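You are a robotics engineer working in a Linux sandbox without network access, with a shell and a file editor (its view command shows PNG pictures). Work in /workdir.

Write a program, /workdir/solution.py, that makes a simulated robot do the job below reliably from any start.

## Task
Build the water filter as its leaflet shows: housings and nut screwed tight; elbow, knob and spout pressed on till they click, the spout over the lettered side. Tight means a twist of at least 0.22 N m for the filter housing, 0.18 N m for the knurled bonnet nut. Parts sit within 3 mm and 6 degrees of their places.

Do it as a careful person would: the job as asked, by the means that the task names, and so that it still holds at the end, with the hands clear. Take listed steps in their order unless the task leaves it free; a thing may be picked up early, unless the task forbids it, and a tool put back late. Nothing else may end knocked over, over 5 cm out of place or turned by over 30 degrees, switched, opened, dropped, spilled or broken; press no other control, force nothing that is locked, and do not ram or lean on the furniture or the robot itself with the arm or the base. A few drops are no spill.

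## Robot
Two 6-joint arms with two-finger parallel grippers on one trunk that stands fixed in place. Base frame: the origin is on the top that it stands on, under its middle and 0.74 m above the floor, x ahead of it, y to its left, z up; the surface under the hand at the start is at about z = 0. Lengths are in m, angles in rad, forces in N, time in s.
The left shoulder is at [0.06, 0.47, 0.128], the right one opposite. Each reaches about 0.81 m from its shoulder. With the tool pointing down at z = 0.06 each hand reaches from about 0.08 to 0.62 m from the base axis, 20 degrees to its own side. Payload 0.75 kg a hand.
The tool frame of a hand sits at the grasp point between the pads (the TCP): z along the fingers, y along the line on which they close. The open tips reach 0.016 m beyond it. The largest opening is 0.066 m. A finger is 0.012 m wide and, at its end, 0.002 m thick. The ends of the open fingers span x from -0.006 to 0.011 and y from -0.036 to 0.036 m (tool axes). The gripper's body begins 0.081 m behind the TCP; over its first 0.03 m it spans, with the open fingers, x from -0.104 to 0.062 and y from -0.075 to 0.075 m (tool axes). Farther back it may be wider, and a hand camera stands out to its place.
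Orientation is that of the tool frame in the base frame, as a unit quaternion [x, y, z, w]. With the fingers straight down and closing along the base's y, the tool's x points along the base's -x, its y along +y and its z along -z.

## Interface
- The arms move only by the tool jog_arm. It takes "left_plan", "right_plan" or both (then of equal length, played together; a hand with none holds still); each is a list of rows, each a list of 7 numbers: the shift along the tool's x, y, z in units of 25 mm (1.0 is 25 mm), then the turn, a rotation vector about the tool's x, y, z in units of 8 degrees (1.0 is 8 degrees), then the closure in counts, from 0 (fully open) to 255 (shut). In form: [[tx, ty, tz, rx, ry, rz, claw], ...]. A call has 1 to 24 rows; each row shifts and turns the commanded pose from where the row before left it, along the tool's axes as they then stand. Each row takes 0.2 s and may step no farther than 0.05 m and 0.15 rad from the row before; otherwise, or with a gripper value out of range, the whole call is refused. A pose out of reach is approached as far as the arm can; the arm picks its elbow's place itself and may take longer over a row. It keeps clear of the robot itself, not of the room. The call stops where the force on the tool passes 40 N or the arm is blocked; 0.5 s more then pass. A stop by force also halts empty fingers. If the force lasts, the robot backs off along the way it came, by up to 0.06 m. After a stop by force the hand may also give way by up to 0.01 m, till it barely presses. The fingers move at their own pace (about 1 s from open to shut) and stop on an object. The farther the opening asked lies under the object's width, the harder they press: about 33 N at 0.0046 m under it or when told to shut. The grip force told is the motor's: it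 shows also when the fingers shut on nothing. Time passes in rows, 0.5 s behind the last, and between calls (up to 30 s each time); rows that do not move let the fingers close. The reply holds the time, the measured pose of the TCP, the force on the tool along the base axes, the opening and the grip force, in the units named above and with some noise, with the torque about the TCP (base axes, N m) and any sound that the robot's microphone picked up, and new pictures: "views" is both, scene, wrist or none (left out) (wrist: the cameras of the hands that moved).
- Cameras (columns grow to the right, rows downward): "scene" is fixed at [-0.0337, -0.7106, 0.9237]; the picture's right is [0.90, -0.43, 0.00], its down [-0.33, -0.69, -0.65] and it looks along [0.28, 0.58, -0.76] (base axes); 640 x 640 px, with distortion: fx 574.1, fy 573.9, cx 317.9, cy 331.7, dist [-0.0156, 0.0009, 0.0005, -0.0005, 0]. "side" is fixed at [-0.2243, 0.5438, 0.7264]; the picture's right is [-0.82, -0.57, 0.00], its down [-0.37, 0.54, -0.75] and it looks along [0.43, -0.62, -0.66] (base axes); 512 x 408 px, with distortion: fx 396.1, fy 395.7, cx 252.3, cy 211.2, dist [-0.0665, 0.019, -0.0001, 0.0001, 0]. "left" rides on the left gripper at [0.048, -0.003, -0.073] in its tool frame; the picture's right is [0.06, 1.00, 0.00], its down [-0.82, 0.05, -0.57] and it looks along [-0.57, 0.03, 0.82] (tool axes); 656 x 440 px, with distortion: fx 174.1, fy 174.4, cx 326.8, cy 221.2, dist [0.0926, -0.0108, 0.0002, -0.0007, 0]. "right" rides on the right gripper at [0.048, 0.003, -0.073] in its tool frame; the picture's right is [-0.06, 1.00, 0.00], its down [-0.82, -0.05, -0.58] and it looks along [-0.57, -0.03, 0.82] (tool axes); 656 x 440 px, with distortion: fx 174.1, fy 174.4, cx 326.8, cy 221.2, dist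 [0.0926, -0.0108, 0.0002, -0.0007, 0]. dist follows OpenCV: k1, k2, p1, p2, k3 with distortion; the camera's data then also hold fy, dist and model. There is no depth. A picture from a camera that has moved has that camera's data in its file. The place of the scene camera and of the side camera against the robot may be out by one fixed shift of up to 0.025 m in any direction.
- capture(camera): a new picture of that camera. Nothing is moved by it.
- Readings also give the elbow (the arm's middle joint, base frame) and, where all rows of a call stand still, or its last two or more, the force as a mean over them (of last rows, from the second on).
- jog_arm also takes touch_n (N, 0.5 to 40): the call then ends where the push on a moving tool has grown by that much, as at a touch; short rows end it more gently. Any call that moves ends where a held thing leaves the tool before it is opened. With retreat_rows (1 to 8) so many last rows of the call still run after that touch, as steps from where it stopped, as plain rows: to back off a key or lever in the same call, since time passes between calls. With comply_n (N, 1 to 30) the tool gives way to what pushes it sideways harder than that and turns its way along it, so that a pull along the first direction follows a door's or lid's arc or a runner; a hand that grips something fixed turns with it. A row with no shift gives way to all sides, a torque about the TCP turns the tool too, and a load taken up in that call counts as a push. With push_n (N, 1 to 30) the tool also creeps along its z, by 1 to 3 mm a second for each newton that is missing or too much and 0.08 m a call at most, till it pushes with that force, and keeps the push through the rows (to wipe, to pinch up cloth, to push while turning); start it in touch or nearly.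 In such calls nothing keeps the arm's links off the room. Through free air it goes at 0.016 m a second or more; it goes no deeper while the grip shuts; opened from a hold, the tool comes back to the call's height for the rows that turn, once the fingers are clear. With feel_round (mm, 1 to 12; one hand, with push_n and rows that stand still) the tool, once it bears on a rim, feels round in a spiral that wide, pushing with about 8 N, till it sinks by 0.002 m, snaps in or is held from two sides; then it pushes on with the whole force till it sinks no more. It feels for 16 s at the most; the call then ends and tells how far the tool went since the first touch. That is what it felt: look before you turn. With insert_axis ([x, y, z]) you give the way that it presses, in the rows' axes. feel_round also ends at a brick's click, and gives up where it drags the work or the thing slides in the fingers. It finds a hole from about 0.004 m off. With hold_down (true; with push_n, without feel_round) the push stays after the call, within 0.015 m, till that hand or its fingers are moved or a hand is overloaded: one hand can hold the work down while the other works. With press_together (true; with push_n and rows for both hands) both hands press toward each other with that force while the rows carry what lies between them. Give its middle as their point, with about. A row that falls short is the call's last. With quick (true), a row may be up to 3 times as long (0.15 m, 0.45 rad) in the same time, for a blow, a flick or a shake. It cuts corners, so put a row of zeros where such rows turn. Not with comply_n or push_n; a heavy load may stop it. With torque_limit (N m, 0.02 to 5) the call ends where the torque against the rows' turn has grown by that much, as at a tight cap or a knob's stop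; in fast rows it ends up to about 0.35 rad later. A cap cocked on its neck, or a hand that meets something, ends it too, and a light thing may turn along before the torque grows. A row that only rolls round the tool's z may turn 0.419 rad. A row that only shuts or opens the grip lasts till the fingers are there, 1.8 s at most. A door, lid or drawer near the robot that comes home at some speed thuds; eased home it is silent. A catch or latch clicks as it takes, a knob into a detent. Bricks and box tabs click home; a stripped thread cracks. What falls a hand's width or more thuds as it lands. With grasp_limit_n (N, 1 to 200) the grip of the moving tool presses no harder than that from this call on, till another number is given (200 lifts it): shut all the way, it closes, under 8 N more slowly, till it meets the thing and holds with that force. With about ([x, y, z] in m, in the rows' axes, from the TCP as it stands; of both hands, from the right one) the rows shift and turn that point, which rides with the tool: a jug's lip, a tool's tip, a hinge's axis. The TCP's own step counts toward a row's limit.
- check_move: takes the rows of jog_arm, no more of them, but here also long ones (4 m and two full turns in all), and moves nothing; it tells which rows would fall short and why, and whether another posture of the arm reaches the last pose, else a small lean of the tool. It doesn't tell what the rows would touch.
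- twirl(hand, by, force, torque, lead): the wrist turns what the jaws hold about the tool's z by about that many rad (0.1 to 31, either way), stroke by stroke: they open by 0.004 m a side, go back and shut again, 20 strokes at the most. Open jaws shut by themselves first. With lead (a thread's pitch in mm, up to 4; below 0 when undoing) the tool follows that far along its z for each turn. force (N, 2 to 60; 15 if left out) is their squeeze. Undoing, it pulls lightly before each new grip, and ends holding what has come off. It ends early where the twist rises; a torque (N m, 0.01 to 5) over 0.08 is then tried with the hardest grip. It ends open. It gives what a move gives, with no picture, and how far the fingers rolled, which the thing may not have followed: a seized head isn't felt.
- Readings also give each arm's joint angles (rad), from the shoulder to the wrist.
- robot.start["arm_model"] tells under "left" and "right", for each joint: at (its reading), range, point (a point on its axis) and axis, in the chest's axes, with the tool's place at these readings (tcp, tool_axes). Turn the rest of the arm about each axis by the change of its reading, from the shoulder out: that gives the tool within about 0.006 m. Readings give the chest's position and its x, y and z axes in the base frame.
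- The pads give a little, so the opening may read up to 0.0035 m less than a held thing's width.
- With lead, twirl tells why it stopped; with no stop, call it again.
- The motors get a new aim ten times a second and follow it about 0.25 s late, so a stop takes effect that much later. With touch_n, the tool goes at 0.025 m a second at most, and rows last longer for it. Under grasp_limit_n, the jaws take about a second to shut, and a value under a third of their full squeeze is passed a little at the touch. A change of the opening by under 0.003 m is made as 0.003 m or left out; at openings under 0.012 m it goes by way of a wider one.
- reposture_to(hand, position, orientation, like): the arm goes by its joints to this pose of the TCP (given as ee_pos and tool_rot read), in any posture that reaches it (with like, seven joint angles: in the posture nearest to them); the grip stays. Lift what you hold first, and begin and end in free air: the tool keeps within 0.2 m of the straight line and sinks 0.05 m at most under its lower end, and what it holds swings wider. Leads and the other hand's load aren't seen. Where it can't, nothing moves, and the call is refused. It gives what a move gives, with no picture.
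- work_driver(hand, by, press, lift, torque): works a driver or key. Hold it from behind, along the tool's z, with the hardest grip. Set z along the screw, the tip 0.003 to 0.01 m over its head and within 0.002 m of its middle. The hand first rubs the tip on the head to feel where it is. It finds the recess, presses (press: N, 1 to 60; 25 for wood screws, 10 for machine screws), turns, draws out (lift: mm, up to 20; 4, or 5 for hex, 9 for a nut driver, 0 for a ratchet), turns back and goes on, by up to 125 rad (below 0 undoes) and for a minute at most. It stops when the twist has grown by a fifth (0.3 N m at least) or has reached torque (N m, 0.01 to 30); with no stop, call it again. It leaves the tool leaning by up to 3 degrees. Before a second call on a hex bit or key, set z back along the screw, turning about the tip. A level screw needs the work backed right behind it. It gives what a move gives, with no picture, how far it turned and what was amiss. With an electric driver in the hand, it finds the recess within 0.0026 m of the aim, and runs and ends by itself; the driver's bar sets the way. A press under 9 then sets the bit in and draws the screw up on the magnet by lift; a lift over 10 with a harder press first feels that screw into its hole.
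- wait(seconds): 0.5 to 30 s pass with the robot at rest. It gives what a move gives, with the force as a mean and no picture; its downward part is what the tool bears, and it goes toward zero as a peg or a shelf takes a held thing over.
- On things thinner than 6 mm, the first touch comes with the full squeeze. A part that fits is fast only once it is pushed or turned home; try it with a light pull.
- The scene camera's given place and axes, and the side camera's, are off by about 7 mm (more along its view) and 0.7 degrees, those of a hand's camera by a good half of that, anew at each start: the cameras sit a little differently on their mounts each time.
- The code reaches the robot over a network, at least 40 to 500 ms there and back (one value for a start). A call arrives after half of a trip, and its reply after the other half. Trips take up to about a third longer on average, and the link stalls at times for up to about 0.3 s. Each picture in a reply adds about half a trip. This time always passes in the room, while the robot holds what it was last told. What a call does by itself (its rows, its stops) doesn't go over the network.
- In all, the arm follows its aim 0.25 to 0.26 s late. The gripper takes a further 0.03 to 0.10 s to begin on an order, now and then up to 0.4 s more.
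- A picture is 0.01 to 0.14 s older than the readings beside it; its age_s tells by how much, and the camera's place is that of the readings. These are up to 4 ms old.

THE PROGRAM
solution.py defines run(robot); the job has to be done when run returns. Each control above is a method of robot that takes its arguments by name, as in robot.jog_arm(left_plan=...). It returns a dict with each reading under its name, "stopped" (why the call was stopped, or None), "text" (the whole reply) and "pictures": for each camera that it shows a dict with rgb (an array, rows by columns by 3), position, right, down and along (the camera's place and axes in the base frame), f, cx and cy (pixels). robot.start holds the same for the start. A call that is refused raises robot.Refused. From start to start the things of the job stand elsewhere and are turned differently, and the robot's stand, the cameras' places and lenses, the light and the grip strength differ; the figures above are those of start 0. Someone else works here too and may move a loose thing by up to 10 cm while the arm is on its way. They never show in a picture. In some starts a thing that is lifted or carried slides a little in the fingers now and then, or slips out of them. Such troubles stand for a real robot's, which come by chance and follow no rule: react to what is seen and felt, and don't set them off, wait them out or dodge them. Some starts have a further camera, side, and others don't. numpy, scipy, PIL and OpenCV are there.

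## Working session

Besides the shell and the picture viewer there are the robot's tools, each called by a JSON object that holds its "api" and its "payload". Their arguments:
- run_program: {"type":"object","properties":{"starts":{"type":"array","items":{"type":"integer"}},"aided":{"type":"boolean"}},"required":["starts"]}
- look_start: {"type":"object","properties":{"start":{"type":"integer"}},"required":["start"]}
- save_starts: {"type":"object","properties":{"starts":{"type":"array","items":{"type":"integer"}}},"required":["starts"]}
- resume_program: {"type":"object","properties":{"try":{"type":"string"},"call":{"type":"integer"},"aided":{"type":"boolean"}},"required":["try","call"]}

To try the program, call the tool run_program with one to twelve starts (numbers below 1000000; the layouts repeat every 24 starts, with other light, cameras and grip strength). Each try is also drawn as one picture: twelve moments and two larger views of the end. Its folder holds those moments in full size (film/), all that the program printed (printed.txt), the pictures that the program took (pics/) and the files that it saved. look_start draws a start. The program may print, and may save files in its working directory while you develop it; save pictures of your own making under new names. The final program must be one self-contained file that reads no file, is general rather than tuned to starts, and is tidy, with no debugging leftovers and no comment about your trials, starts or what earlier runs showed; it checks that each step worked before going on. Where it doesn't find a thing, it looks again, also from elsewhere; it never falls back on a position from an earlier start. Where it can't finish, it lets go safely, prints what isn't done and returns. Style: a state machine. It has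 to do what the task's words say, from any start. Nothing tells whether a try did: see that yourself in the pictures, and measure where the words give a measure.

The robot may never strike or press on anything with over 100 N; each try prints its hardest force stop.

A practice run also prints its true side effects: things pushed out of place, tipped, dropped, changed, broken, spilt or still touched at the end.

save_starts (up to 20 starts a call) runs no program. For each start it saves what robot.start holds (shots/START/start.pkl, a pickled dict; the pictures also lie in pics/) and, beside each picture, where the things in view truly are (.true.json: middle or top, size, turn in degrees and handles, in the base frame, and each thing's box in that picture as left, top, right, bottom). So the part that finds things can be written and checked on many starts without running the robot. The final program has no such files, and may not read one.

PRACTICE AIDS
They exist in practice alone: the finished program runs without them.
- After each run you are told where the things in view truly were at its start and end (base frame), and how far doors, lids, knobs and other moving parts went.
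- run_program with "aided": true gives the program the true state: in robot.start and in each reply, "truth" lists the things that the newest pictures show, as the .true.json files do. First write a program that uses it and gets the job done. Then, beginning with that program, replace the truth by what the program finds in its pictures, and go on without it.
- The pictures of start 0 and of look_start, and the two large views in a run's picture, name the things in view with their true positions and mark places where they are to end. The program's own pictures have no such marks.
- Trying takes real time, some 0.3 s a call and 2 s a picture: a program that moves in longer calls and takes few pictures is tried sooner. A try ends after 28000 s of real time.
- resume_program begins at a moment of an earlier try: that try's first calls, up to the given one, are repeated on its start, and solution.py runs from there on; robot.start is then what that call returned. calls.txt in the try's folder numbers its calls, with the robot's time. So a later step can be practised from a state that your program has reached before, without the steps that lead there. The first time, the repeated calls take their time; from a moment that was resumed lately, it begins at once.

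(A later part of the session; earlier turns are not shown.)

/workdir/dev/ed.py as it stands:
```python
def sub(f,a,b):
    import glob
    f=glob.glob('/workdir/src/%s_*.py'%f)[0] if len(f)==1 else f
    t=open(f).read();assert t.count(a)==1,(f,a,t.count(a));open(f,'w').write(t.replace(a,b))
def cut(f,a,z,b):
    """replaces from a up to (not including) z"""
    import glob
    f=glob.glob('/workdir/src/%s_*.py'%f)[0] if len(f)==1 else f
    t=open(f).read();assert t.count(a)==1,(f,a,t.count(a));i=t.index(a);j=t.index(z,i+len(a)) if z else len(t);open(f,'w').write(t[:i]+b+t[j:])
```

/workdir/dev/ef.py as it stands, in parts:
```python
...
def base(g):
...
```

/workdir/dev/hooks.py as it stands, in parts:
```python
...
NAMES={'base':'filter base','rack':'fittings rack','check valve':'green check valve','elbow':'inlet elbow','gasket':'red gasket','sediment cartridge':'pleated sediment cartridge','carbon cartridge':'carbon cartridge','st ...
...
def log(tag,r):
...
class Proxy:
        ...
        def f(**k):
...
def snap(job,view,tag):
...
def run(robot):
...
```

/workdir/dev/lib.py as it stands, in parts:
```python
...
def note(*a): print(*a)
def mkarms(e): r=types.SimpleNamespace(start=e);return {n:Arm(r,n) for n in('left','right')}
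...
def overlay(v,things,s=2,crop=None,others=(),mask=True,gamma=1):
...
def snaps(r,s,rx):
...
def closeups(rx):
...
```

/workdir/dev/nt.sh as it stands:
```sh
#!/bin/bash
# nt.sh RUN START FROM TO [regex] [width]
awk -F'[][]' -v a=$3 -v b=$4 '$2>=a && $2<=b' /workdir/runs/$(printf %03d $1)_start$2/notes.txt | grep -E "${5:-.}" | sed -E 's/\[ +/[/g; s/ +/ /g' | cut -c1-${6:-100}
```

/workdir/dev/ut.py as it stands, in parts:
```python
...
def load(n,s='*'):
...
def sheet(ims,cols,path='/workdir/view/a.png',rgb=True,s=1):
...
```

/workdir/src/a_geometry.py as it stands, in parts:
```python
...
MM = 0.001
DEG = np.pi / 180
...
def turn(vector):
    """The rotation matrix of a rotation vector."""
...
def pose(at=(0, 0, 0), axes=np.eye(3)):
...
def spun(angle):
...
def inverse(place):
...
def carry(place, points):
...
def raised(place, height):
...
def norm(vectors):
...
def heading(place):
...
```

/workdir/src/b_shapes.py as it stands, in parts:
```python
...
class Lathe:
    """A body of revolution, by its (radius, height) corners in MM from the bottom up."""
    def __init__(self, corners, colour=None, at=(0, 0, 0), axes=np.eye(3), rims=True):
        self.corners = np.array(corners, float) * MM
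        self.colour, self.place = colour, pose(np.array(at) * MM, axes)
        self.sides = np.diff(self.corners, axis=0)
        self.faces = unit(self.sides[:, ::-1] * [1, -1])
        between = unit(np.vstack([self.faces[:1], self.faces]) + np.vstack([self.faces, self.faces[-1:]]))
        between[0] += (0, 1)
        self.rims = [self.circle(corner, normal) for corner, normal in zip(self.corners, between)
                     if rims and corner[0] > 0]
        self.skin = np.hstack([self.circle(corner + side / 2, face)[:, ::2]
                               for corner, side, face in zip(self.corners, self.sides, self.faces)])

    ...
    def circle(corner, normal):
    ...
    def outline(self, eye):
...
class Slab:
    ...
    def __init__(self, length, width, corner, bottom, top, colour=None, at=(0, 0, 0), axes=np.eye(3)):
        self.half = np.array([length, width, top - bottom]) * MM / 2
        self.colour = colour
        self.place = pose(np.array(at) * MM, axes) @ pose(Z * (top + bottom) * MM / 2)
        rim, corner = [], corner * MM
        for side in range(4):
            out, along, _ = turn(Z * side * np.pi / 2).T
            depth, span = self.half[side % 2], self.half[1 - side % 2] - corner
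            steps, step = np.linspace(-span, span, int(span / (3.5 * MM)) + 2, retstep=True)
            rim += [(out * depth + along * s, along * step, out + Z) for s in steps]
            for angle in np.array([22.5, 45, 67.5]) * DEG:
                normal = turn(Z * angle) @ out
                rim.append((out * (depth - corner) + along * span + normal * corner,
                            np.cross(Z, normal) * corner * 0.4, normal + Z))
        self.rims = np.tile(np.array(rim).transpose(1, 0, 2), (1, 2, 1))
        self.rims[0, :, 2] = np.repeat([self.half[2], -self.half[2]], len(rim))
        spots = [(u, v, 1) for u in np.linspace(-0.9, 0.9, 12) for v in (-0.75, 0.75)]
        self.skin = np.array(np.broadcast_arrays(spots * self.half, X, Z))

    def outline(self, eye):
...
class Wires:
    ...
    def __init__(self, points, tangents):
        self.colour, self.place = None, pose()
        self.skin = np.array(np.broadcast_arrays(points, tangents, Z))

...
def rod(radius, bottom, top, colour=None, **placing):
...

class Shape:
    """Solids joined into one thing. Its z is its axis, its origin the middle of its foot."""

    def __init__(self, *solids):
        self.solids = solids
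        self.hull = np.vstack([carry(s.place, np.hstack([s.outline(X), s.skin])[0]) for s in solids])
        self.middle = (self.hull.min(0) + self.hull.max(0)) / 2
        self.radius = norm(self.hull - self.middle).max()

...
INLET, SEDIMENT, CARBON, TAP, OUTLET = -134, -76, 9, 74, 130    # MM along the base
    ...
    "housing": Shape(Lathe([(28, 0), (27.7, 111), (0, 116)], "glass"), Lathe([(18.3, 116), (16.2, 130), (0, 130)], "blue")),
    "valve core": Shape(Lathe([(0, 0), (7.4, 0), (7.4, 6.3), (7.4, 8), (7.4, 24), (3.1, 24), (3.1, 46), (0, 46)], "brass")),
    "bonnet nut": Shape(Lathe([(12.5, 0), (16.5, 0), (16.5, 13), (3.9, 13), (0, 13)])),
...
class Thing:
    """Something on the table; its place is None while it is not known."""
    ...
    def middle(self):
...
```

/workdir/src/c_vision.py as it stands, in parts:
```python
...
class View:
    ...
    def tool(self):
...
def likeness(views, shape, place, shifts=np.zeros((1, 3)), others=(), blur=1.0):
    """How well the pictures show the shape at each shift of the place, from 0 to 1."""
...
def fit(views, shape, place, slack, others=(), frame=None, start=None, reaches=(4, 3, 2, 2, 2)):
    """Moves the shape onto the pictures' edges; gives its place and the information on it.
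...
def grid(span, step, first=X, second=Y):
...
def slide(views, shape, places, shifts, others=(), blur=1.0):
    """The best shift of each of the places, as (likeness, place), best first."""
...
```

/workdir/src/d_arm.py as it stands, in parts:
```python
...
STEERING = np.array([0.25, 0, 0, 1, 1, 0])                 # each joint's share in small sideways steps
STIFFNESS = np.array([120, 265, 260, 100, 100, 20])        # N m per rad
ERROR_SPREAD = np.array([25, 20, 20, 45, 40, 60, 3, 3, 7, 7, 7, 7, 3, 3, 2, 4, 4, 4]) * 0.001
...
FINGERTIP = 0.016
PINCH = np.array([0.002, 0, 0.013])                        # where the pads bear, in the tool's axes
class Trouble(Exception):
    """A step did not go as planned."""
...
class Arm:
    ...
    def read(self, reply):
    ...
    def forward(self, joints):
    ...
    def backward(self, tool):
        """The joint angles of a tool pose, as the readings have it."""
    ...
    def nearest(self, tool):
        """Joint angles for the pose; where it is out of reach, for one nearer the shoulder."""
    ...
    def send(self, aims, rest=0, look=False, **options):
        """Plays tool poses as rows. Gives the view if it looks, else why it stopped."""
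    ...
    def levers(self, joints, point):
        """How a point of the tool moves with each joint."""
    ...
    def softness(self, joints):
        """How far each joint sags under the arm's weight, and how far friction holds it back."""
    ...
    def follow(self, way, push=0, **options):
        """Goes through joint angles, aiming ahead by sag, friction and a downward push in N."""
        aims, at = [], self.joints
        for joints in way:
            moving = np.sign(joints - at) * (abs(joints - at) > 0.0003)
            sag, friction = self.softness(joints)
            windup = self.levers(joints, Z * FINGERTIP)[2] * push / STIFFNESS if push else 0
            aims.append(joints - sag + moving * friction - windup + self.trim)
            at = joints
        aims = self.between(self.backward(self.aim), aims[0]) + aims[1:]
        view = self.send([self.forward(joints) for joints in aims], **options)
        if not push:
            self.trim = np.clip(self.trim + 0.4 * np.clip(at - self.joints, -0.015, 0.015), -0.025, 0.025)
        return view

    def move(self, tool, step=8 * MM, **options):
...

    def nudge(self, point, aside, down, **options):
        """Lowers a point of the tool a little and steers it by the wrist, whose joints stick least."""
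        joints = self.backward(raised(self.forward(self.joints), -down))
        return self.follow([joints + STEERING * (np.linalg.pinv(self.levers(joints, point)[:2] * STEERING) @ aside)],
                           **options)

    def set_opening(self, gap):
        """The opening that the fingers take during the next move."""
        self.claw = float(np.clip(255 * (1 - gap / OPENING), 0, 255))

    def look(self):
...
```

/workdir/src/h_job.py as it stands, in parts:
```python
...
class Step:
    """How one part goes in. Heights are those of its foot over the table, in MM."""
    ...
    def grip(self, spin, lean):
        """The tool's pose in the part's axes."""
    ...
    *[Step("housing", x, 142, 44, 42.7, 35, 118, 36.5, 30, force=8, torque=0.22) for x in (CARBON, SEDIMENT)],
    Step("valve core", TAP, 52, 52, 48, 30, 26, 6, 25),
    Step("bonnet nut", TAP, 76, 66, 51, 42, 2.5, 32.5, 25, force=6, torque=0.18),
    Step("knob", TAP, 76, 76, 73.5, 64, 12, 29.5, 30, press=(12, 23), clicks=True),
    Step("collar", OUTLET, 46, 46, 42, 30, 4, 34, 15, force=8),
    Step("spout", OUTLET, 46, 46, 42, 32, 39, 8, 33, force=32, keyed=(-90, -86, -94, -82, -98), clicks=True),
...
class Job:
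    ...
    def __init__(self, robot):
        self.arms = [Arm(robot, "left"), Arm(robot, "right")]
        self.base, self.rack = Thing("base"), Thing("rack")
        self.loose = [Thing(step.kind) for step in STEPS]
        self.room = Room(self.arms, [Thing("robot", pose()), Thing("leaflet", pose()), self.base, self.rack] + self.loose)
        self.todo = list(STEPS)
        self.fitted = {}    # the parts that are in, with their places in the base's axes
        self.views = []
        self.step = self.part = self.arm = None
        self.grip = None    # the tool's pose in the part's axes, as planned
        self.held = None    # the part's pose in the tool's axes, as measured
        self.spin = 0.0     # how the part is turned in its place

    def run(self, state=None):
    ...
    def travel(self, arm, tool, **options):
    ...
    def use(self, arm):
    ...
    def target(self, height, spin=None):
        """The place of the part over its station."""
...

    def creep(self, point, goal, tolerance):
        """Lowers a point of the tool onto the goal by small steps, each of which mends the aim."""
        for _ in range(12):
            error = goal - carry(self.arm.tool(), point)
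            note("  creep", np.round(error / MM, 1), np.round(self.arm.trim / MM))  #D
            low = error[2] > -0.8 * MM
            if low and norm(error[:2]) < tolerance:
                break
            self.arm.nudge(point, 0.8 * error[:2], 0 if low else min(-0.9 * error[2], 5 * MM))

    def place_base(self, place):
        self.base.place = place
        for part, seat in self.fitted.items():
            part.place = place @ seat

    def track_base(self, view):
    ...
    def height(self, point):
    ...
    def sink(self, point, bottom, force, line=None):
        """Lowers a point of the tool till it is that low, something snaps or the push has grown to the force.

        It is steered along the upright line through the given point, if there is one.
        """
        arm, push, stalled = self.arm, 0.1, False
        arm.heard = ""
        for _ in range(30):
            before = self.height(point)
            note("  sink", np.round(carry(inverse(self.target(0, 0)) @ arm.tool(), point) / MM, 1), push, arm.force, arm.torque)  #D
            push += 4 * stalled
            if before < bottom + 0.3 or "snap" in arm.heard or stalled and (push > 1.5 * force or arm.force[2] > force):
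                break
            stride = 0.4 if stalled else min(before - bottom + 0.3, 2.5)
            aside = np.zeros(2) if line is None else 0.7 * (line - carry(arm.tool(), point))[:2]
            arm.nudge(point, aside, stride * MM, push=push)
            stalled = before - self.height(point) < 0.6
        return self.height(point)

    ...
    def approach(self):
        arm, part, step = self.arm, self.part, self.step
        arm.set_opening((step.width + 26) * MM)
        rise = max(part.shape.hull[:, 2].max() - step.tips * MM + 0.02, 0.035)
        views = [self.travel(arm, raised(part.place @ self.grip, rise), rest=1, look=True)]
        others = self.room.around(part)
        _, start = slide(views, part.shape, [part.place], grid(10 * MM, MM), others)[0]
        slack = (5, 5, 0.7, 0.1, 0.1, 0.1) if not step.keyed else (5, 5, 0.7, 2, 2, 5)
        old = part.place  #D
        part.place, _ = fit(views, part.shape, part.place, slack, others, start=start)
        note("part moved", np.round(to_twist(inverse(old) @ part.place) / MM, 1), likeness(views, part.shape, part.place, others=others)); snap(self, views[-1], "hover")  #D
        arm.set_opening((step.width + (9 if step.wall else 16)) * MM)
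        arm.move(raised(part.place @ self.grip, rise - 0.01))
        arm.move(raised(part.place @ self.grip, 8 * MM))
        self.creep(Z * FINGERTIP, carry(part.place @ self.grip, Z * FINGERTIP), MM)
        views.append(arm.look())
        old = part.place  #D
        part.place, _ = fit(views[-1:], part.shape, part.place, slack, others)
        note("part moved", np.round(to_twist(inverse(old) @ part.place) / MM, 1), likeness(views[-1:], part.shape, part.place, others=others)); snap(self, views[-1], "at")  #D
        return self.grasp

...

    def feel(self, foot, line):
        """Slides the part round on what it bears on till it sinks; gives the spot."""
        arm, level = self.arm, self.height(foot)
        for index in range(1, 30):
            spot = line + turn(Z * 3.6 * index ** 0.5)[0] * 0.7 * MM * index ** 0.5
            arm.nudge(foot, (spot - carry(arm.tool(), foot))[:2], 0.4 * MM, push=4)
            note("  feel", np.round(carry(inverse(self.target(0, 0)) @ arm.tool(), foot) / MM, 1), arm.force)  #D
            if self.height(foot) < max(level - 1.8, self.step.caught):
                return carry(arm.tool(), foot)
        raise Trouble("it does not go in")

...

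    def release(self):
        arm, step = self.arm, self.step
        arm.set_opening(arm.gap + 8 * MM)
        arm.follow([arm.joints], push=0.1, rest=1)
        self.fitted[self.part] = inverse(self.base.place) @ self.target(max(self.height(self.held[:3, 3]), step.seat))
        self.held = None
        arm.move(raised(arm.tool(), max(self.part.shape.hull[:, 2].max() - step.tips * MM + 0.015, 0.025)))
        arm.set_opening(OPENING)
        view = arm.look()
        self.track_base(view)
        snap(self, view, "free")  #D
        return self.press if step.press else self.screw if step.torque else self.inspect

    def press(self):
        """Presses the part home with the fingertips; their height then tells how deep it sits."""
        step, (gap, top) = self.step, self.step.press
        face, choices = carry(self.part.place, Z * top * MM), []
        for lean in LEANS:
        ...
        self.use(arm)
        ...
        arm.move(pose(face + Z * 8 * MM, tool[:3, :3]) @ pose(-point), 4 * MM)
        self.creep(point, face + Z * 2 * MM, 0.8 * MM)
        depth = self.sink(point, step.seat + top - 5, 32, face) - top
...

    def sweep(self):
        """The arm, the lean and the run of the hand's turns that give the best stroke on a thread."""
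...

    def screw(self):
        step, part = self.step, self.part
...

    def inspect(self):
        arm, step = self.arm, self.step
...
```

View /workdir/view/a.png

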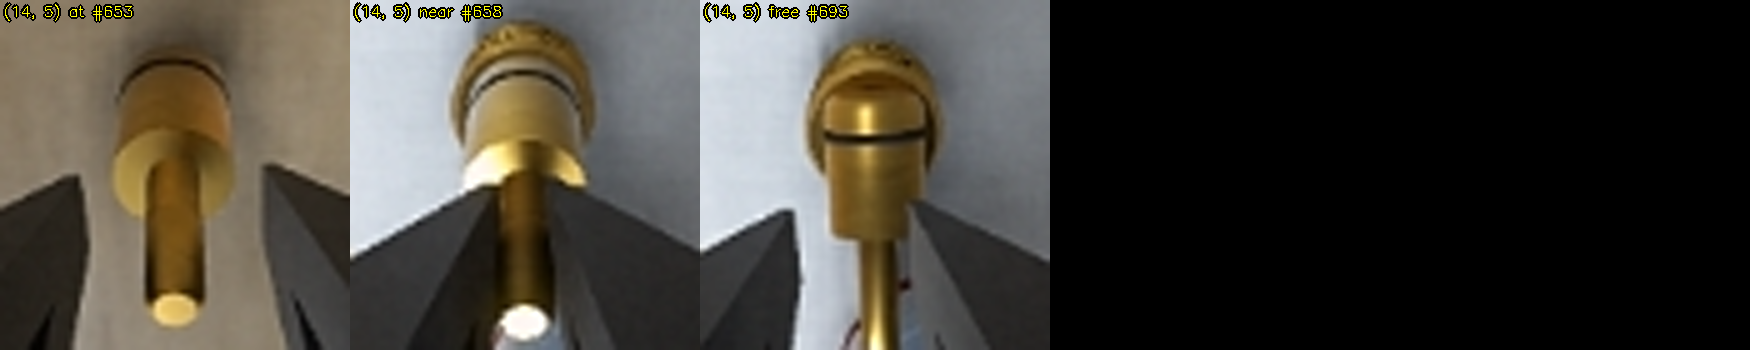

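```bash
cd /workdir/dev && export OMP_NUM_THREADS=1 OPENBLAS_NUM_THREADS=1 && python - <<'E'
from ed import *
cut('b','    "valve core":','    "bonnet nut"','''    "valve core": Shape(rod(7.4, 0, 24, "brass", rims=False), Lathe([(7.4, 24), (3.1, 24), (3.1, 46), (0, 46)], "brass")),
''')
sub('b','''        self.skin = np.hstack([self.circle(corner + side / 2, face)[:, ::2]
''','''        self.hull = np.vstack([self.circle(corner, X)[0] for corner in self.corners])
        self.skin = np.hstack([self.circle(corner + side / 2, face)[:, ::2]
''')
sub('b','''        spots = [(u, v, 1)''','''        self.hull = self.rims[0]
        spots = [(u, v, 1)''')
sub('b',"self.colour, self.place = None, pose()","self.colour, self.place, self.hull = None, pose(), points")
sub('b',"np.hstack([s.outline(X), s.skin])[0]) for s in solids])","np.vstack([s.hull, s.skin[0]])) for s in solids])")
cut('d','    def nudge(','    def set_opening','''    def nudge(self, point, aside, depths, **options):
        """Takes a point of the tool through these depths, steering it by the wrist, whose joints stick least."""
        way = [self.backward(raised(self.forward(self.joints), -depth)) for depth in depths]
        steering = STEERING * (np.linalg.pinv(self.levers(way[-1], point)[:2] * STEERING) @ aside)
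        return self.follow([joints + steering for joints in way], **options)

''')
sub('d',"self.trim + 0.4 * np.clip","self.trim + LEARNING * np.clip")
sub('d',"STIFFNESS =","LEARNING = np.array([0.3, 0.4, 0.4, 0.2, 0.25, 0.25])      # how much of a joint's miss goes into the next aim\nSTIFFNESS =")
cut('h','    def creep(','    def place_base','''    def creep(self, point, goal):
        """Lowers a point of the tool onto the goal by small steps, each of which mends the aim."""
        for _ in range(6):
            error = goal - carry(self.arm.tool(), point)
            note("  creep", np.round(error / MM, 1))  #D
            if error[2] > -1.2 * MM and norm(error[:2]) < 1.5 * MM:
                break
            self.arm.nudge(point, error[:2], [np.clip(-0.9 * error[2], 0, 6 * MM)])

''')
sub('h',"stride = 0.4 if stalled else min(before - bottom + 0.3, 2.5)","stride = 0.4 if stalled else min(before - bottom + 0.3, 2.5 if force < 10 else 4)")
sub('h',"0.7 * (line - carry(arm.tool(), point))[:2]","(line - carry(arm.tool(), point))[:2]")
sub('h',"arm.nudge(point, aside, stride * MM, push=push)","arm.nudge(point, aside * (not stalled), [stride * MM], push=push)")
sub('h',"Z * FINGERTIP), MM)","Z * FINGERTIP))")
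sub('h',"face + Z * 2 * MM, 0.8 * MM)","face + Z * 2 * MM)")
cut('h','    def feel(','    def release','''    def peck(self, foot, centre):
        """Hops the part from where it bears on the rim to the next likeliest spot, till it sinks."""
        arm, spots = self.arm, centre + grid(4 * MM, 0.25 * MM)
        odds = np.exp(-norm((spots - centre) @ arm.tool()[:3, :3] * [1, 1.4, 1]) / MM)
        for _ in range(14):
            landed = carry(arm.tool(), foot)
            odds *= 1 - 0.95 * np.exp(-(norm((spots - landed)[:, :2]) / (1.1 * MM)) ** 2)
            arm.nudge(foot, (spots[odds.argmax()] - landed)[:2], np.array([-2, -3.5, -1, 1, 2.5]) * MM, push=0.1)
            note("  peck", *[np.round(carry(inverse(self.target(0, 0)), p) / MM, 1) for p in (spots[odds.argmax()], carry(arm.tool(), foot))], arm.force)  #D
            if (landed - carry(arm.tool(), foot))[2] > MM:
                return
        raise Trouble("it does not go in")

    def insert(self):
        step, foot = self.step, self.held[:3, 3]
        centre = line = self.target(step.entry + 2)[:3, 3] + self.offset
        self.creep(foot, centre)
        while self.sink(foot, step.caught - 0.6, 2, line) > step.caught:
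            line = self.peck(foot, centre)
        self.sink(foot, step.lowest or step.seat - 4, step.force)
        self.part.place = self.arm.tool() @ self.held
        note("  end", np.round(self.height(foot), 1), self.arm.force, self.arm.torque); snap(self, self.arm.look(), "in")  #D
        return self.release

''')
sub('h','Step("valve core", TAP, 52, 52, 48, 30, 26, 6, 25),','Step("valve core", TAP, 52, 52, 48, 30, 12, 14.6, 33, lowest=41.5, press=(0, 46)),')
sub('h','Step("bonnet nut", TAP, 76, 66, 51, 42, 2.5, 32.5, 25,','Step("bonnet nut", TAP, 76, 66, 51, 43.5, 2.5, 32.5, 33,')
sub('h','Step("collar", OUTLET, 46, 46, 42, 30, 4, 34, 15,','Step("collar", OUTLET, 46, 46, 42, 30, 4, 33.5, 25,')
cut('h','    def screw(','    def inspect','''    def stroke(self, place, spins, lean):
        """Turns the gripped part on its axis, bearing down lightly; gives the twist at the end."""
        arm, step = self.arm, self.step
        for index in range(1, len(spins), 2):
            level = carry(arm.tool(), PINCH)[2] - carry(place @ step.grip(0, lean), PINCH)[2]
            arm.follow([arm.nearest(raised(place @ step.grip(spin, lean), level)) for spin in spins[index:index + 2]], push=3)
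            twist = -arm.torque @ arm.tool()[:3, 2]
            note("  turn", index * 7.5, np.round(carry(inverse(self.target(0, 0)) @ arm.tool(), PINCH) / MM, 1), "T", round(twist, 2), arm.force, arm.gap, arm.squeeze)  #D
            if twist > step.torque + 0.2:
                break
        return twist

    def screw(self):
        step, part = self.step, self.part
        self.fitted[part][2, 3] = (self.fitted[part][2, 3] + step.seat * MM) / 2    # half way down its thread
        self.place_base(self.base.place)
        arm, lean, spins = self.sweep()
        note("SWEEP", arm.name, lean / DEG, len(spins))  #D
        self.use(arm)
        grips = [step.grip(spin, lean) for spin in spins]
        arm.set_opening((step.width + 12) * MM)
        self.track_base(self.travel(arm, raised(part.place @ grips[0], 0.03), rest=1, look=True))
        arm.move(raised(part.place @ grips[0], 6 * MM))
        for _ in range(int(5 * 2 * np.pi / np.ptp(spins))):
            self.creep(PINCH, carry(part.place @ grips[0], PINCH))
            arm.set_opening(0)
            arm.send([], rest=1, grasp_limit_n=200)
            twist = self.stroke(part.place, spins, lean)
            arm.set_opening((step.width + 10) * MM)
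            arm.follow([arm.joints], push=0.1, rest=1)
            if twist > step.torque + 0.2:
                break
            view = arm.follow([arm.nearest(raised(part.place @ grip, 4 * MM)) for grip in grips[::-1]], rest=1, look=True)
            self.track_base(view)
            snap(self, view, "turned")  #D
        arm.move(raised(arm.tool(), 0.04))
        return self.inspect

''')
sub('h',"        self.spin = 0.0     # how the part is turned in its place\n","        self.sketch = None  # its outline as it looked when the fingers shut\n        self.spin = 0.0     # how it is to be turned in its seat\n        self.offset = np.zeros(3)    # how far the seat is seen to lie off its station\n")
E
python - <<'E'
from lib import *
ims=[]
for v,t in closeups('valve core (hover|at|shut)'):
    R=[fit([v],t.shape,t.place,(5,5,.7,.1,.1,.1),start=pose(d*MM)@t.place)[0] for d in(X*0,X*1.5,-X*1.5,Y*1.5,-Y*1.5)]
    print(v.name,np.round([(r-t.place)[:3,3]/MM for r in R],1).tolist(),likeness([v],t.shape,R[0]));t.place=R[0];ims.append(overlay(v,[t],5,350,mask=False))
sheet(ims,3)
E
cd ..; echo > dev/_x.py; python build.py dev dev/_resume.py
```

```text
valve core hover #648 [[0.0, -0.2, 0.2], [0.0, -0.1, 0.2], [-0.0, -0.1, 0.2], [0.0, -0.1, 0.2], [0.0, -0.3, 0.2]] [0.327]
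valve core at #653 [[-0.0, -0.7, 0.4], [0.1, -0.6, 0.5], [-0.1, -0.4, 0.4], [0.0, -0.6, 0.5], [-0.0, -0.7, 0.4]] [0.306]
valve core shut #654 [[-0.1, -0.7, 0.2], [-0.0, -0.7, 0.2], [-0.1, -0.6, 0.2], [-0.1, -0.2, 0.2], [-0.1, -0.7, 0.2]] [0.222]
1401 lines
```

View /workdir/view/a.png

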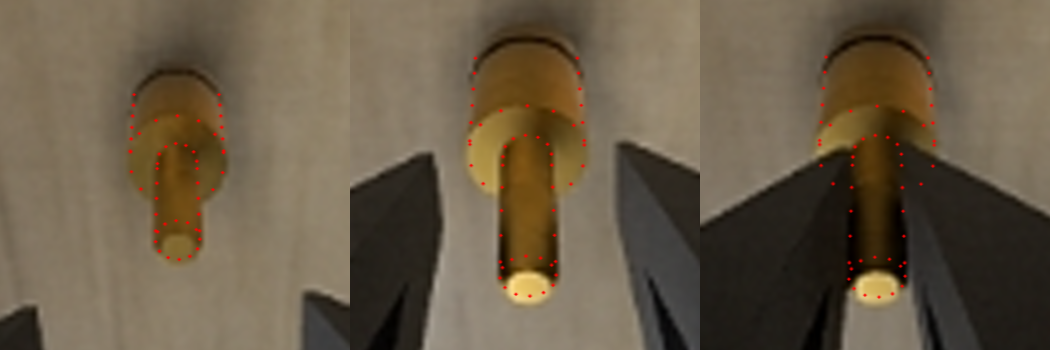

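```bash
cd /workdir/dev && export OMP_NUM_THREADS=1 OPENBLAS_NUM_THREADS=1 && python - <<'E'
from lib import *
C=list(closeups('valve core (hover|at|shut)'));V=[c[0] for c in C[:2]];t=C[1][1];out=[]
for h in(21,22,23,24,25):
  for r in(7.2,7.6):
    for tip in(2.3,2.7):
        S=Shape(rod(r,0,h,"brass",rims=False),Lathe([(r,h),(3.1,h)],"brass"),rod(3.1,h,45,"brass",rims=False),Lathe([(tip,46),(0,46)],"brass"))
        st=slide(V,S,[raised(t.place,z*MM) for z in(-1,0,1,2,3)],grid(3*MM,.25*MM))[0][1]
        p=fit(V,S,t.place,(5,5,2,.1,.1,.1),start=st,reaches=(2,2,2))[0];out.append((likeness(V,S,p)[0],h,r,tip,p,S))
out.sort(key=lambda o:-o[0])
for o in out[:8]: print(round(o[0],3),o[1:4],np.round((o[4]-t.place)[:3,3]/MM,1),round(o[4][2,3]/MM,1))
t.place,t.shape=out[0][4:];sheet([overlay(c[0],[t],5,350,mask=False) for c in C],3)
E
```

```text
0.367 (22, 7.6, 2.3) [0.1 0.1 1.6] 1.7
0.366 (23, 7.6, 2.3) [ 0.1 -0.6  2.1] 2.2
0.365 (24, 7.6, 2.3) [ 0.1 -1.1  2.4] 2.5
0.362 (24, 7.2, 2.3) [ 0.  -2.3  3.8] 3.8
0.362 (21, 7.6, 2.3) [0.1 0.8 1. ] 1.0
0.361 (23, 7.2, 2.3) [ 0.  -1.7  3.3] 3.4
0.361 (23, 7.6, 2.7) [ 0.1 -0.4  1.9] 1.9
0.361 (22, 7.6, 2.7) [0.1 0.2 1.5] 1.6
```

View /workdir/view/a.png

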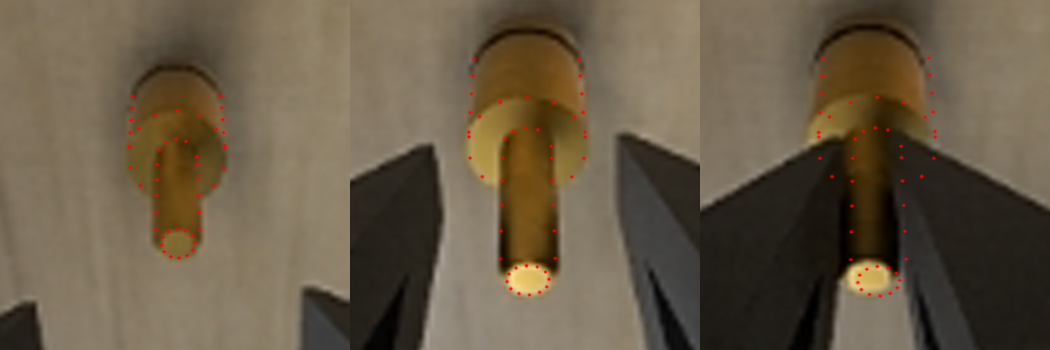

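```bash
cd /workdir/dev && python - <<'E'
from ed import *
cut('b','    "valve core":','    "bonnet nut"','''    "valve core": Shape(rod(7.5, 0, 22.5, "brass", rims=False), face(7.5, 3.1, 22.5, "brass"),
                        rod(3.1, 22.5, 45, "brass", rims=False), face(2.4, 0, 46)),
''')
sub('b','class Shape:','''def face(radius, bore, height, colour=None):
    return Lathe([(radius, height), (bore, height)], colour)


class Shape:''')
E
cd ..; python build.py dev dev/_resume.py
```

```text
1406 lines
```

{"api": "resume_program", "payload": {"try": "014_start5", "call": 646, "aided": true}}

```text
start 5: the program ran to its end; ended at 921 s after 29 calls; force stops 0; side effects: filter core is still touched; picture: runs/018_start5/film.png
truly, at the start (base frame, m): filter base middle [0.168, -0.033, 0.028], turned -78.0 degrees; green check valve middle [0.169, 0.171, 0.006], turned -89.0 degrees; red gasket middle [0.077, 0.332, 0.014], turned -75.0 degrees; pleated sediment cartridge middle [0.241, 0.218, 0.043], turned -81.0 degrees; cartridge stopper middle [0.262, -0.351, 0.024], turned -87.0 degrees; red gasket middle [0.101, 0.243, 0.014], turned -75.0 degrees; carbon cartridge middle [0.25, 0.3, 0.043], turned -71.0 degrees; cartridge stopper middle [0.265, -0.401, 0.024], turned -87.0 degrees; brass valve core middle [0.056, -0.209, 0.023], turned -118.0 degrees; spout collar middle [0.116, -0.257, 0.008], turned -88.0 degrees; inlet elbow middle [0.258, -0.283, 0.029], turned -87.0 degrees; filter housing middle [0.334, 0.068, 0.065], turned -94.0 degrees; filter housing middle [0.354, 0.154, 0.065], turned -121.0 degrees; knurled bonnet nut middle [0.37, -0.275, 0.007], turned -93.0 degrees; blue tap knob middle [0.346, -0.402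, 0.012], turned -105.0 degrees; gooseneck spout middle [0.246, -0.457, 0.072], turned -87.0 degrees
truly, at the end (base frame, m): filter base middle [0.167, -0.036, 0.028], turned -78.0 degrees; red gasket middle [0.15, 0.039, 0.032], turned -126.0 degrees; pleated sediment cartridge middle [0.151, 0.038, 0.087], turned -17.0 degrees; cartridge stopper middle [0.151, 0.038, 0.132], turned -76.0 degrees; red gasket middle [0.17, -0.044, 0.032], turned 6.0 degrees; carbon cartridge middle [0.169, -0.045, 0.087], turned -153.0 degrees; cartridge stopper middle [0.169, -0.045, 0.131], turned 13.0 degrees; brass valve core middle [0.182, -0.104, 0.075], turned -121.0 degrees; spout collar middle [0.116, -0.257, 0.008], turned -88.0 degrees; inlet elbow middle [0.137, 0.102, 0.061], turned -79.0 degrees; filter housing middle [0.169, -0.045, 0.1], turned -83.0 degrees; filter housing middle [0.151, 0.038, 0.1], turned -69.0 degrees; knurled bonnet nut middle [0.37, -0.275, 0.007], turned -93.0 degrees; blue tap knob middle [0.346, -0.402, 0.012], turned -105.0 degrees; gooseneck spout middle [0.245, -0.457, 0.072], turned -87.0 degrees; fittings rack middle [0.261, -0.366, 0.011], turned -87.0 degrees
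se Trouble("it does not go in")
<run_path>.Trouble: it does not go in
```

```bash
cd /workdir; dev/nt.sh 18 5 646 1900 'PLAN|PRESS|SWEEP|peck|end |pressed|TRUE (near|in|after)|SAID|Error|Trouble|SLID' 170 | head -70
```

```text
[646] PLAN valve core right 2.0 lean -10 yaws 92 87
[658] TRUE near [71.8 1.1 85. ] [0.062, 0.108] yaw -45.0 tilt 0 | mine [74. -0.1 86.1] | base [0.167, -0.036] -78.0
[662] peck [0. -0. 54.] [-2.5 0.2 53.2] [-0.2 0.5 11.9]
[663] peck [0. -0. 54.] [-2.5 0. 53.2] [-0.4 1.6 11.1]
[664] peck [0. -0. 54.] [-2.4 0.5 53.2] [0.1 0.5 12.6]
[665] peck [0. -0. 54.] [-2.6 0.8 53.2] [0. 1.5 10. ]
[666] peck [0. -0. 54.] [-2.8 -0. 53.3] [-0.6 -0.2 11.7]
[667] peck [0. -0. 54.] [-2. -0.1 53.4] [1.1 -0.3 10. ]
[668] peck [0. -0. 54.] [-1.5 -0.1 53.4] [-1.7 -3.6 11.3]
[669] peck [0. -0. 54.] [-1.1 -0.1 53.4] [-0.5 -4. 11.9]
[670] peck [0.2 -0.1 54. ] [-1.5 0.2 53.4] [1. 0.4 10.8]
[671] peck [0.2 -0.1 54. ] [-2.1 -0.2 53.1] [0.1 0.7 11.9]
[672] peck [0.2 -0.1 54. ] [-2.1 -1.1 53.2] [0.5 1.2 12.7]
[673] peck [0.2 -0.1 54. ] [-2.6 0.1 53.3] [1.4 1.3 12.8]
[674] peck [0.2 -0.1 54. ] [-2.3 0. 53.3] [-0.6 -3.6 9. ]
[675] peck [0.2 -0.1 54. ] [-2.6 -0.7 53.4] [0.6 0. 11.5]
```

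```bash
cd /workdir/dev && export OMP_NUM_THREADS=1 OPENBLAS_NUM_THREADS=1; ./nt.sh 18 5 646 661 'moved|TRUE|creep|sink|pinch' 170; python j1.py 18 657 668 | sed -E 's/\[ +/[/g; s/ +/ /g'; python sn.py 18 5 'valve core' 5 350 5
```

```text
[648] part moved [-0.1 -0.1 0.2 0.1 0. -0. ] [0.339]
[648] TRUE hover [146.1 -144.5 23. ] [0.0, 0.046] yaw -40.0 tilt 0 | mine [144.7 -145.8 22.6] | base [0.167, -0.036] -78.0
[650] creep [-1.7 -0.2 -8.2]
[651] creep [-0.7 0.3 -1.9]
[652] creep [-0.1 -0.4 -0.6]
[653] part moved [1.2 0.4 0.5 -0. 0.1 -0. ] [0.368]
[653] TRUE at [146.1 -144.5 23. ] [0.0, 0.046] yaw -40.0 tilt 0 | mine [145.9 -146.2 23.1] | base [0.167, -0.036] -78.0
[654] pinch [3.4 -0. 12.1] gap 0.0146
[654] TRUE shut [146.1 -144.5 23. ] [0.0, 0.046] yaw -40.0 tilt 0 | mine [145.9 -146.3 23.1] | base [0.167, -0.036] -78.0
[656] base moved [-0.7 -0.4 -1.1 -2.6 0.7 2.2] [0.679]
[656] TRUE over [73. 1.9 97. ] [0.074, 0.12] yaw -45.0 tilt 0 | mine [75.1 0.4 98.2] | base [0.167, -0.036] -78.0
[658] base moved [-0.3 -0.3 -0.4 -0. -0.9 -0. ] [0.654]
[658] TRUE near [71.8 1.1 85. ] [0.062, 0.108] yaw -45.0 tilt 0 | mine [74. -0.1 86.1] | base [0.167, -0.036] -78.0
[658] creep [0.1 -0.1 -9.1]
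[659] creep [-0.4 -0.9 -3.6]
[660] creep [-0. -0.5 0.4]
[660] sink [-0.5 0.1 53.6] 0.1 [0.4 1. 4.4] [-0.25 -0.02 0.02]
[661] sink [-1.5 0.5 53.2] 0.1 [-0.3 0.3 10.1] [-0.36 0.02 0.06]
[-0.697, 0.71, 0.073, 0.072] [0.1807, -0.1034, 0.0926] [1.216 0.068 0. 1.97 0.089 0.913 -0.384]
657 4 894.1 [2.9 7.1 -10.2 8.2 5. -1.3] [0. 0. 0. 0. 0. 0.] [0. 0. 0. 0. 0. 0. 0.] [-1.6 2.9 0.3]
658 1 894.9 [2.9 7.1 -10.2 8.2 5. -1.3] [-0.4 1.4 0.6 1.2 -0.1 -1.1] [0. 2. 0. 0. 0. 0. 0.] [-1.5 3.1 1. ]
659 1 896.1 [0.9 16.2 2.2 11.4 -18.1 -3.4] [-0.5 11.6 8.1 1.5 -19.6 -2.8] [0. 11. 0. 9. 4. -21. -5.] [-1.4 2.2 0.1]
660 1 896.9 [1. 22. 6. 11.6 -24.3 -4.2] [-0.1 16.5 16.8 2.4 -33.2 -3.9] [0. 16. 0. 18. 4. -33. -5.] [-1.2 2.3 0.9]
661 1 897.8 [1.1 26. 12.1 9.6 -35.7 -5. ] [-0.7 17.1 18.4 5.5 -40.7 -5.3] [0. 18. 0. 18. 5. -40. -7.] [-1.1 1.2 -1.7]
662 5 899.4 [0.4 26.6 13.8 13.5 -38.6 -6.4] [-1.6 19.5 15.5 12.2 -39.5 -15.6] [-1. 19. 0. 16. 10. -40. -12.] [-0.9 0.4 -2.3]
663 5 901.0 [-1. 29. 10.9 16.5 -34.3 -16.8] [-2.5 21.3 12.6 14.6 -34.6 -20.4] [-1. 21. 0. 13. 12. -35. -19.] [-0.7 0.5 -2.4]
664 5 902.7 [-1.9 30.8 8. 18.3 -30. -21.6] [-4.6 22.9 10.3 16.7 -31.5 -29.2] [-3. 23. 0. 11. 16. -32. -28.] [-1.2 0.5 -2.4]
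665 5 904.3 [-3.8 32.4 5.7 22.3 -26.4 -30.5] [-4.9 24. 8.9 16.7 -31.2 -29.4] [-5. 23. 0. 11. 16. -32. -28.] [-1.3 0.3 -2.4]
666 5 905.9 [-4. 33.4 4.3 22.6 -24.4 -30.7] [-4.5 26.8 4.5 19.9 -23.8 -36.2] [-5. 26. 0. 6. 21. -25. -38.] [-0.6 0.1 -2.4]
667 5 907.6 [-4.1 36.3 -0.1 22.6 -18.1 -37.5] [-6.9 27. 3.4 22.6 -18.7 -44. ] [-6. 28. 0. 2. 23. -18. -44.] [-0.8 0.9 -2.5]
668 5 909.2 [-6.2 36.5 -1.2 27.2 -16. -45.3] [-8.9 27.9 2. 25.4 -13.8 -53. ] [-8. 28. 0. 4. 26. -16. -56.] [-0.8 1.4 -2.3]
```

View /workdir/view/a.png

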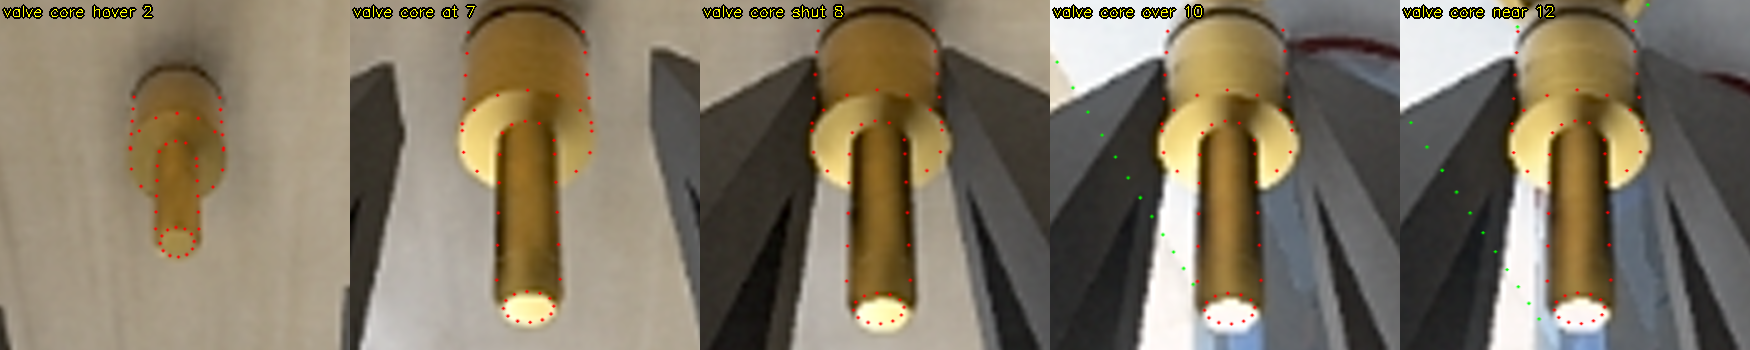

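```bash
cd /workdir/dev && export OMP_NUM_THREADS=1 OPENBLAS_NUM_THREADS=1; cat > bias.py <<'E'
"""python bias.py RUN_START ... : truth minus estimate in level tool axes (x toward camera)"""
from lib import *
exec(open('hooks.py').read().split('def note')[0]);import collections
def tplace(kind,t):
    off={'elbow':[7.5,0,0],'spout':[0,20.5,0]}.get(kind,[0,0,0])
    return pose([*t['centre'][:2],t['foot_top_z'][0]])@spun(t['yaw']*DEG)@pose(np.array(off)*MM)
R=collections.defaultdict(list)
for a in sys.argv[1:]:
  for d in sorted(glob.glob('/workdir/runs/%s*'%a)):
    try: L=pickle.load(open(d+'/log.pkl','rb'));S=pickle.load(open(d+'/snaps.pkl','rb'))['snaps']
    except Exception: continue
    A=mkarms(L[0]);z={}
    for n in S:
        T=[Thing(*t) for t in n['things']];p=T[n['part']];e=L[n['i']];z[n['tag']]=p.place[2,3]/MM
        if n['tag']!='near':continue
        arm=A[n['arm']];arm.errors=n['errors'];arm.read(e);tr=e['truth']
        b=[t for f in L[:n['i']+1] for t in f.get('truth') or [] if t['name']=='filter base'][-1];c=[t for t in tr if t['name']==NAMES[p.kind]]
        if not c:continue
        t=min(c,key=lambda t:norm(t['centre']-p.middle()));B=tplace('base',b);B[:3,:3]=spun(heading(B))[:3,:3]
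        true=T[2].place@inverse(B)@tplace(p.kind,t);err=(true-p.place)[:3,3]@spun(heading(arm.tool()))[:3,:3]/MM
        R[p.kind].append(np.r_[err,z['at'],carry(T[2].place,(inverse(T[2].place)@p.place)[:3,3]*X)[2]/MM])
for k,r in R.items(): r=np.array(r);print(k.ljust(20),len(r),'med',np.round(np.median(r,0),1),'mad',np.round(1.48*np.median(abs(r-np.median(r,0)),0),1),'x',np.round(r[:12,0],1))
E
python bias.py 011 012 013 014 018 | sed -E 's/\[ +/[/g; s/ +/ /g'
```

```text
gasket 11 med [-0.1 -0. -1.9 11.1 -0. ] mad [0.7 0.6 0.4 0.6 0.4] x [2.1 1.3 0.1 -0.1 -0.9 -0.5 0.4 -0.5 0.1 -1. -0.6]
sediment cartridge 5 med [0.3 0.9 -0.1 -0.3 0.2] mad [0.2 0.2 0.5 0.1 0.5] x [0.3 0.3 0.1 0.5 1.2]
check valve 5 med [-0.2 0. -0.7 0.2 -0.1] mad [0.5 0.6 0.7 0.1 0.3] x [-0.2 -0.5 -0.6 0.5 0.7]
elbow 5 med [0.3 -0.1 -0.3 11.2 0.3] mad [0.5 0.3 0.7 0.2 0.4] x [-0. 0.3 -0.6 0.6 0.3]
carbon cartridge 4 med [-0.2 0.1 0.1 -0.1 0.2] mad [0.3 0.5 0.7 0. 0.1] x [-0.4 6.4 -0.1 -0.4]
stopper 8 med [0.7 -0.2 -0.2 12.9 0.1] mad [1.2 1. 0.9 0.1 0.3] x [0.1 2.2 0.1 4.3 0.9 0.6 1.6 -1.2]
housing 5 med [0.4 0.4 1. -0.3 0.5] mad [1.5 0.7 1.5 0.4 0.3] x [-0.5 0.4 1.4 -0.7 3.3]
valve core 2 med [-2.7 1.2 -1.7 0.4 -0.7] mad [0.5 0.8 0.8 0.5 0.1] x [-3.1 -2.4]
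bonnet nut 1 med [-1.4 0.6 -0.8 -0.2 -0. ] mad [0. 0. 0. 0. 0.] x [-1.4]
knob 1 med [3.5 0.5 0.9 0.1 -0.6] mad [0. 0. 0. 0. 0.] x [3.5]
collar 1 med [-0.9 -0.2 -1.1 0.3 -0.6] mad [0. 0. 0. 0. 0.] x [-0.9]
```

```bash
cd /workdir/dev && python - <<'E'
from ed import *
cut('h','    def peck(','    def insert','''    def peck(self, foot, centre):
        """Hops the part from where it bears on the rim to the next likeliest spot, till it sinks."""
        arm, start = self.arm, self.arm.joints
        first = landed = carry(arm.tool(), foot)
        ahead, across, _ = turn(Z * heading(arm.tool())).T
        error = np.clip(self.height(foot) - self.step.entry, -2, 2) * MM    # it lies along the camera's line of sight
        shifts = grid(4.5 * MM, 0.25 * MM)
        spots, odds = centre + ahead * error * 0.7 + shifts, np.exp(-np.hypot(shifts @ ahead, 1.5 * shifts @ across) / MM)
        lag = np.zeros(2)
        for index in range(20):
            odds *= 1 - 0.95 * np.exp(-(norm((spots - landed)[:, :2]) / (1.1 * MM)) ** 2)
            spot = spots[odds.argmax()]
            arm.nudge(foot, (spot - first)[:2] + lag, np.array([-2, -3.5, -1, 1, 2.5]) * MM, start, push=0.1)
            landed = carry(arm.tool(), foot)
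            note("  peck", *[np.round(carry(inverse(self.target(0, 0)), p) / MM, 1) for p in (spot, landed)], arm.force)  #D
            if first[2] - landed[2] > 1.2 * MM:
                return
            lag = np.clip(lag + (spot - landed)[:2] / min(index + 1.3, 3), -4 * MM, 4 * MM)
        raise Trouble("it does not go in")

''')
sub('d','def nudge(self, point, aside, depths, **options):','def nudge(self, point, aside, depths, start=None, **options):')
sub('d',"        way = [self.backward(raised(self.forward(self.joints), -depth)) for depth in depths]","        tool = self.forward(self.joints if start is None else start)\n        way = [self.backward(raised(tool, -depth)) for depth in depths]")
E
cd ..; cat > dev/_x.py <<'E'
def halt(job,name): return name=='insert'
def main(job,state):
    try: job.run(state)
    except Halt: pass
    arm=job.arm;foot=job.held[:3,3];B=inverse(job.target(0,0))
    def where(): return np.round(carry(B@arm.tool(),foot)/MM,2)
    for mode,u in [('peck',(0,0)),('peck',(2,0)),('peck',(2,-2)),('peck',(3.5,1)),('feel',(0,0)),('feel',(2,2)),('feel',(4,-1))]:
        c=carry(job.target(54,0),np.r_[u,0]*MM);job.creep(foot,c);h=job.sink(foot,47.4,2,c);note('TRY',mode,u,where())
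        try:
          if h>48 and mode=='peck': job.peck(foot,c);job.sink(foot,47.4,2)
        except Trouble: pass
        if h>48 and mode=='feel':
            r=arm.robot.jog_arm(right_plan=[[0]*6+[arm.claw]]*2,push_n=5,feel_round=4,insert_axis=(-arm.tool()[2,:3]).tolist());arm.read(r);note('felt',where(),arm.force,r['t'],r['stopped'])
            for k in range(2): arm.send([],rest=2);note('rest',where(),arm.force)
        job.part.place=arm.tool()@job.held;snap(job,arm.look(),'in');note('DONE',where(),arm.force)
        if mode=='feel':
            arm.send([raised(arm.aim,.008),raised(arm.aim,.016)]);sag,fr=arm.softness(arm.joints)
            note('aim-joints',np.round((arm.backward(arm.aim)-arm.joints+sag-arm.trim)/MM),where());arm.aim=arm.forward(arm.joints-sag+arm.trim-fr*[0,1,1,0,-1,0])
        arm.move(job.target(62)@inverse(job.held),4*MM)
E
python build.py dev dev/_resume.py dev/_x.py
```

```text
1434 lines
```

{"api": "resume_program", "payload": {"try": "014_start5", "call": 646, "aided": true}}

```text
start 5: the program ran to its end; ended at 1002 s after 92 calls; force stops 0; side effects: filter core is still touched; picture: runs/019_start5/film.png
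truly, at the start (base frame, m): filter base middle [0.168, -0.033, 0.028], turned -78.0 degrees; green check valve middle [0.169, 0.171, 0.006], turned -89.0 degrees; red gasket middle [0.077, 0.332, 0.014], turned -75.0 degrees; pleated sediment cartridge middle [0.241, 0.218, 0.043], turned -81.0 degrees; cartridge stopper middle [0.262, -0.351, 0.024], turned -87.0 degrees; red gasket middle [0.101, 0.243, 0.014], turned -75.0 degrees; carbon cartridge middle [0.25, 0.3, 0.043], turned -71.0 degrees; cartridge stopper middle [0.265, -0.401, 0.024], turned -87.0 degrees; brass valve core middle [0.056, -0.209, 0.023], turned -118.0 degrees; spout collar middle [0.116, -0.257, 0.008], turned -88.0 degrees; inlet elbow middle [0.258, -0.283, 0.029], turned -87.0 degrees; filter housing middle [0.334, 0.068, 0.065], turned -94.0 degrees; filter housing middle [0.354, 0.154, 0.065], turned -121.0 degrees; knurled bonnet nut middle [0.37, -0.275, 0.007], turned -93.0 degrees; blue tap knob middle [0.346, -0.402, 0.012], turned -105.0 degrees; gooseneck spout middle [0.246, -0.457, 0.072], turned -87.0 degrees
truly, at the end (base frame, m): filter base middle [0.167, -0.036, 0.028], turned -78.0 degrees; red gasket middle [0.15, 0.039, 0.032], turned -126.0 degrees; pleated sediment cartridge middle [0.151, 0.038, 0.087], turned -17.0 degrees; cartridge stopper middle [0.151, 0.038, 0.132], turned -76.0 degrees; red gasket middle [0.17, -0.044, 0.032], turned 6.0 degrees; carbon cartridge middle [0.169, -0.045, 0.087], turned -153.0 degrees; cartridge stopper middle [0.169, -0.045, 0.131], turned 13.0 degrees; brass valve core middle [0.183, -0.107, 0.083], turned -126.0 degrees; spout collar middle [0.116, -0.257, 0.008], turned -88.0 degrees; inlet elbow middle [0.137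, 0.102, 0.061], turned -79.0 degrees; filter housing middle [0.169, -0.045, 0.1], turned -83.0 degrees; filter housing middle [0.151, 0.038, 0.1], turned -69.0 degrees; knurled bonnet nut middle [0.37, -0.275, 0.007], turned -93.0 degrees; blue tap knob middle [0.346, -0.402, 0.012], turned -105.0 degrees; gooseneck spout middle [0.245, -0.457, 0.072], turned -87.0 degrees; fittings rack middle [0.261, -0.366, 0.011], turned -87.0 degrees
```

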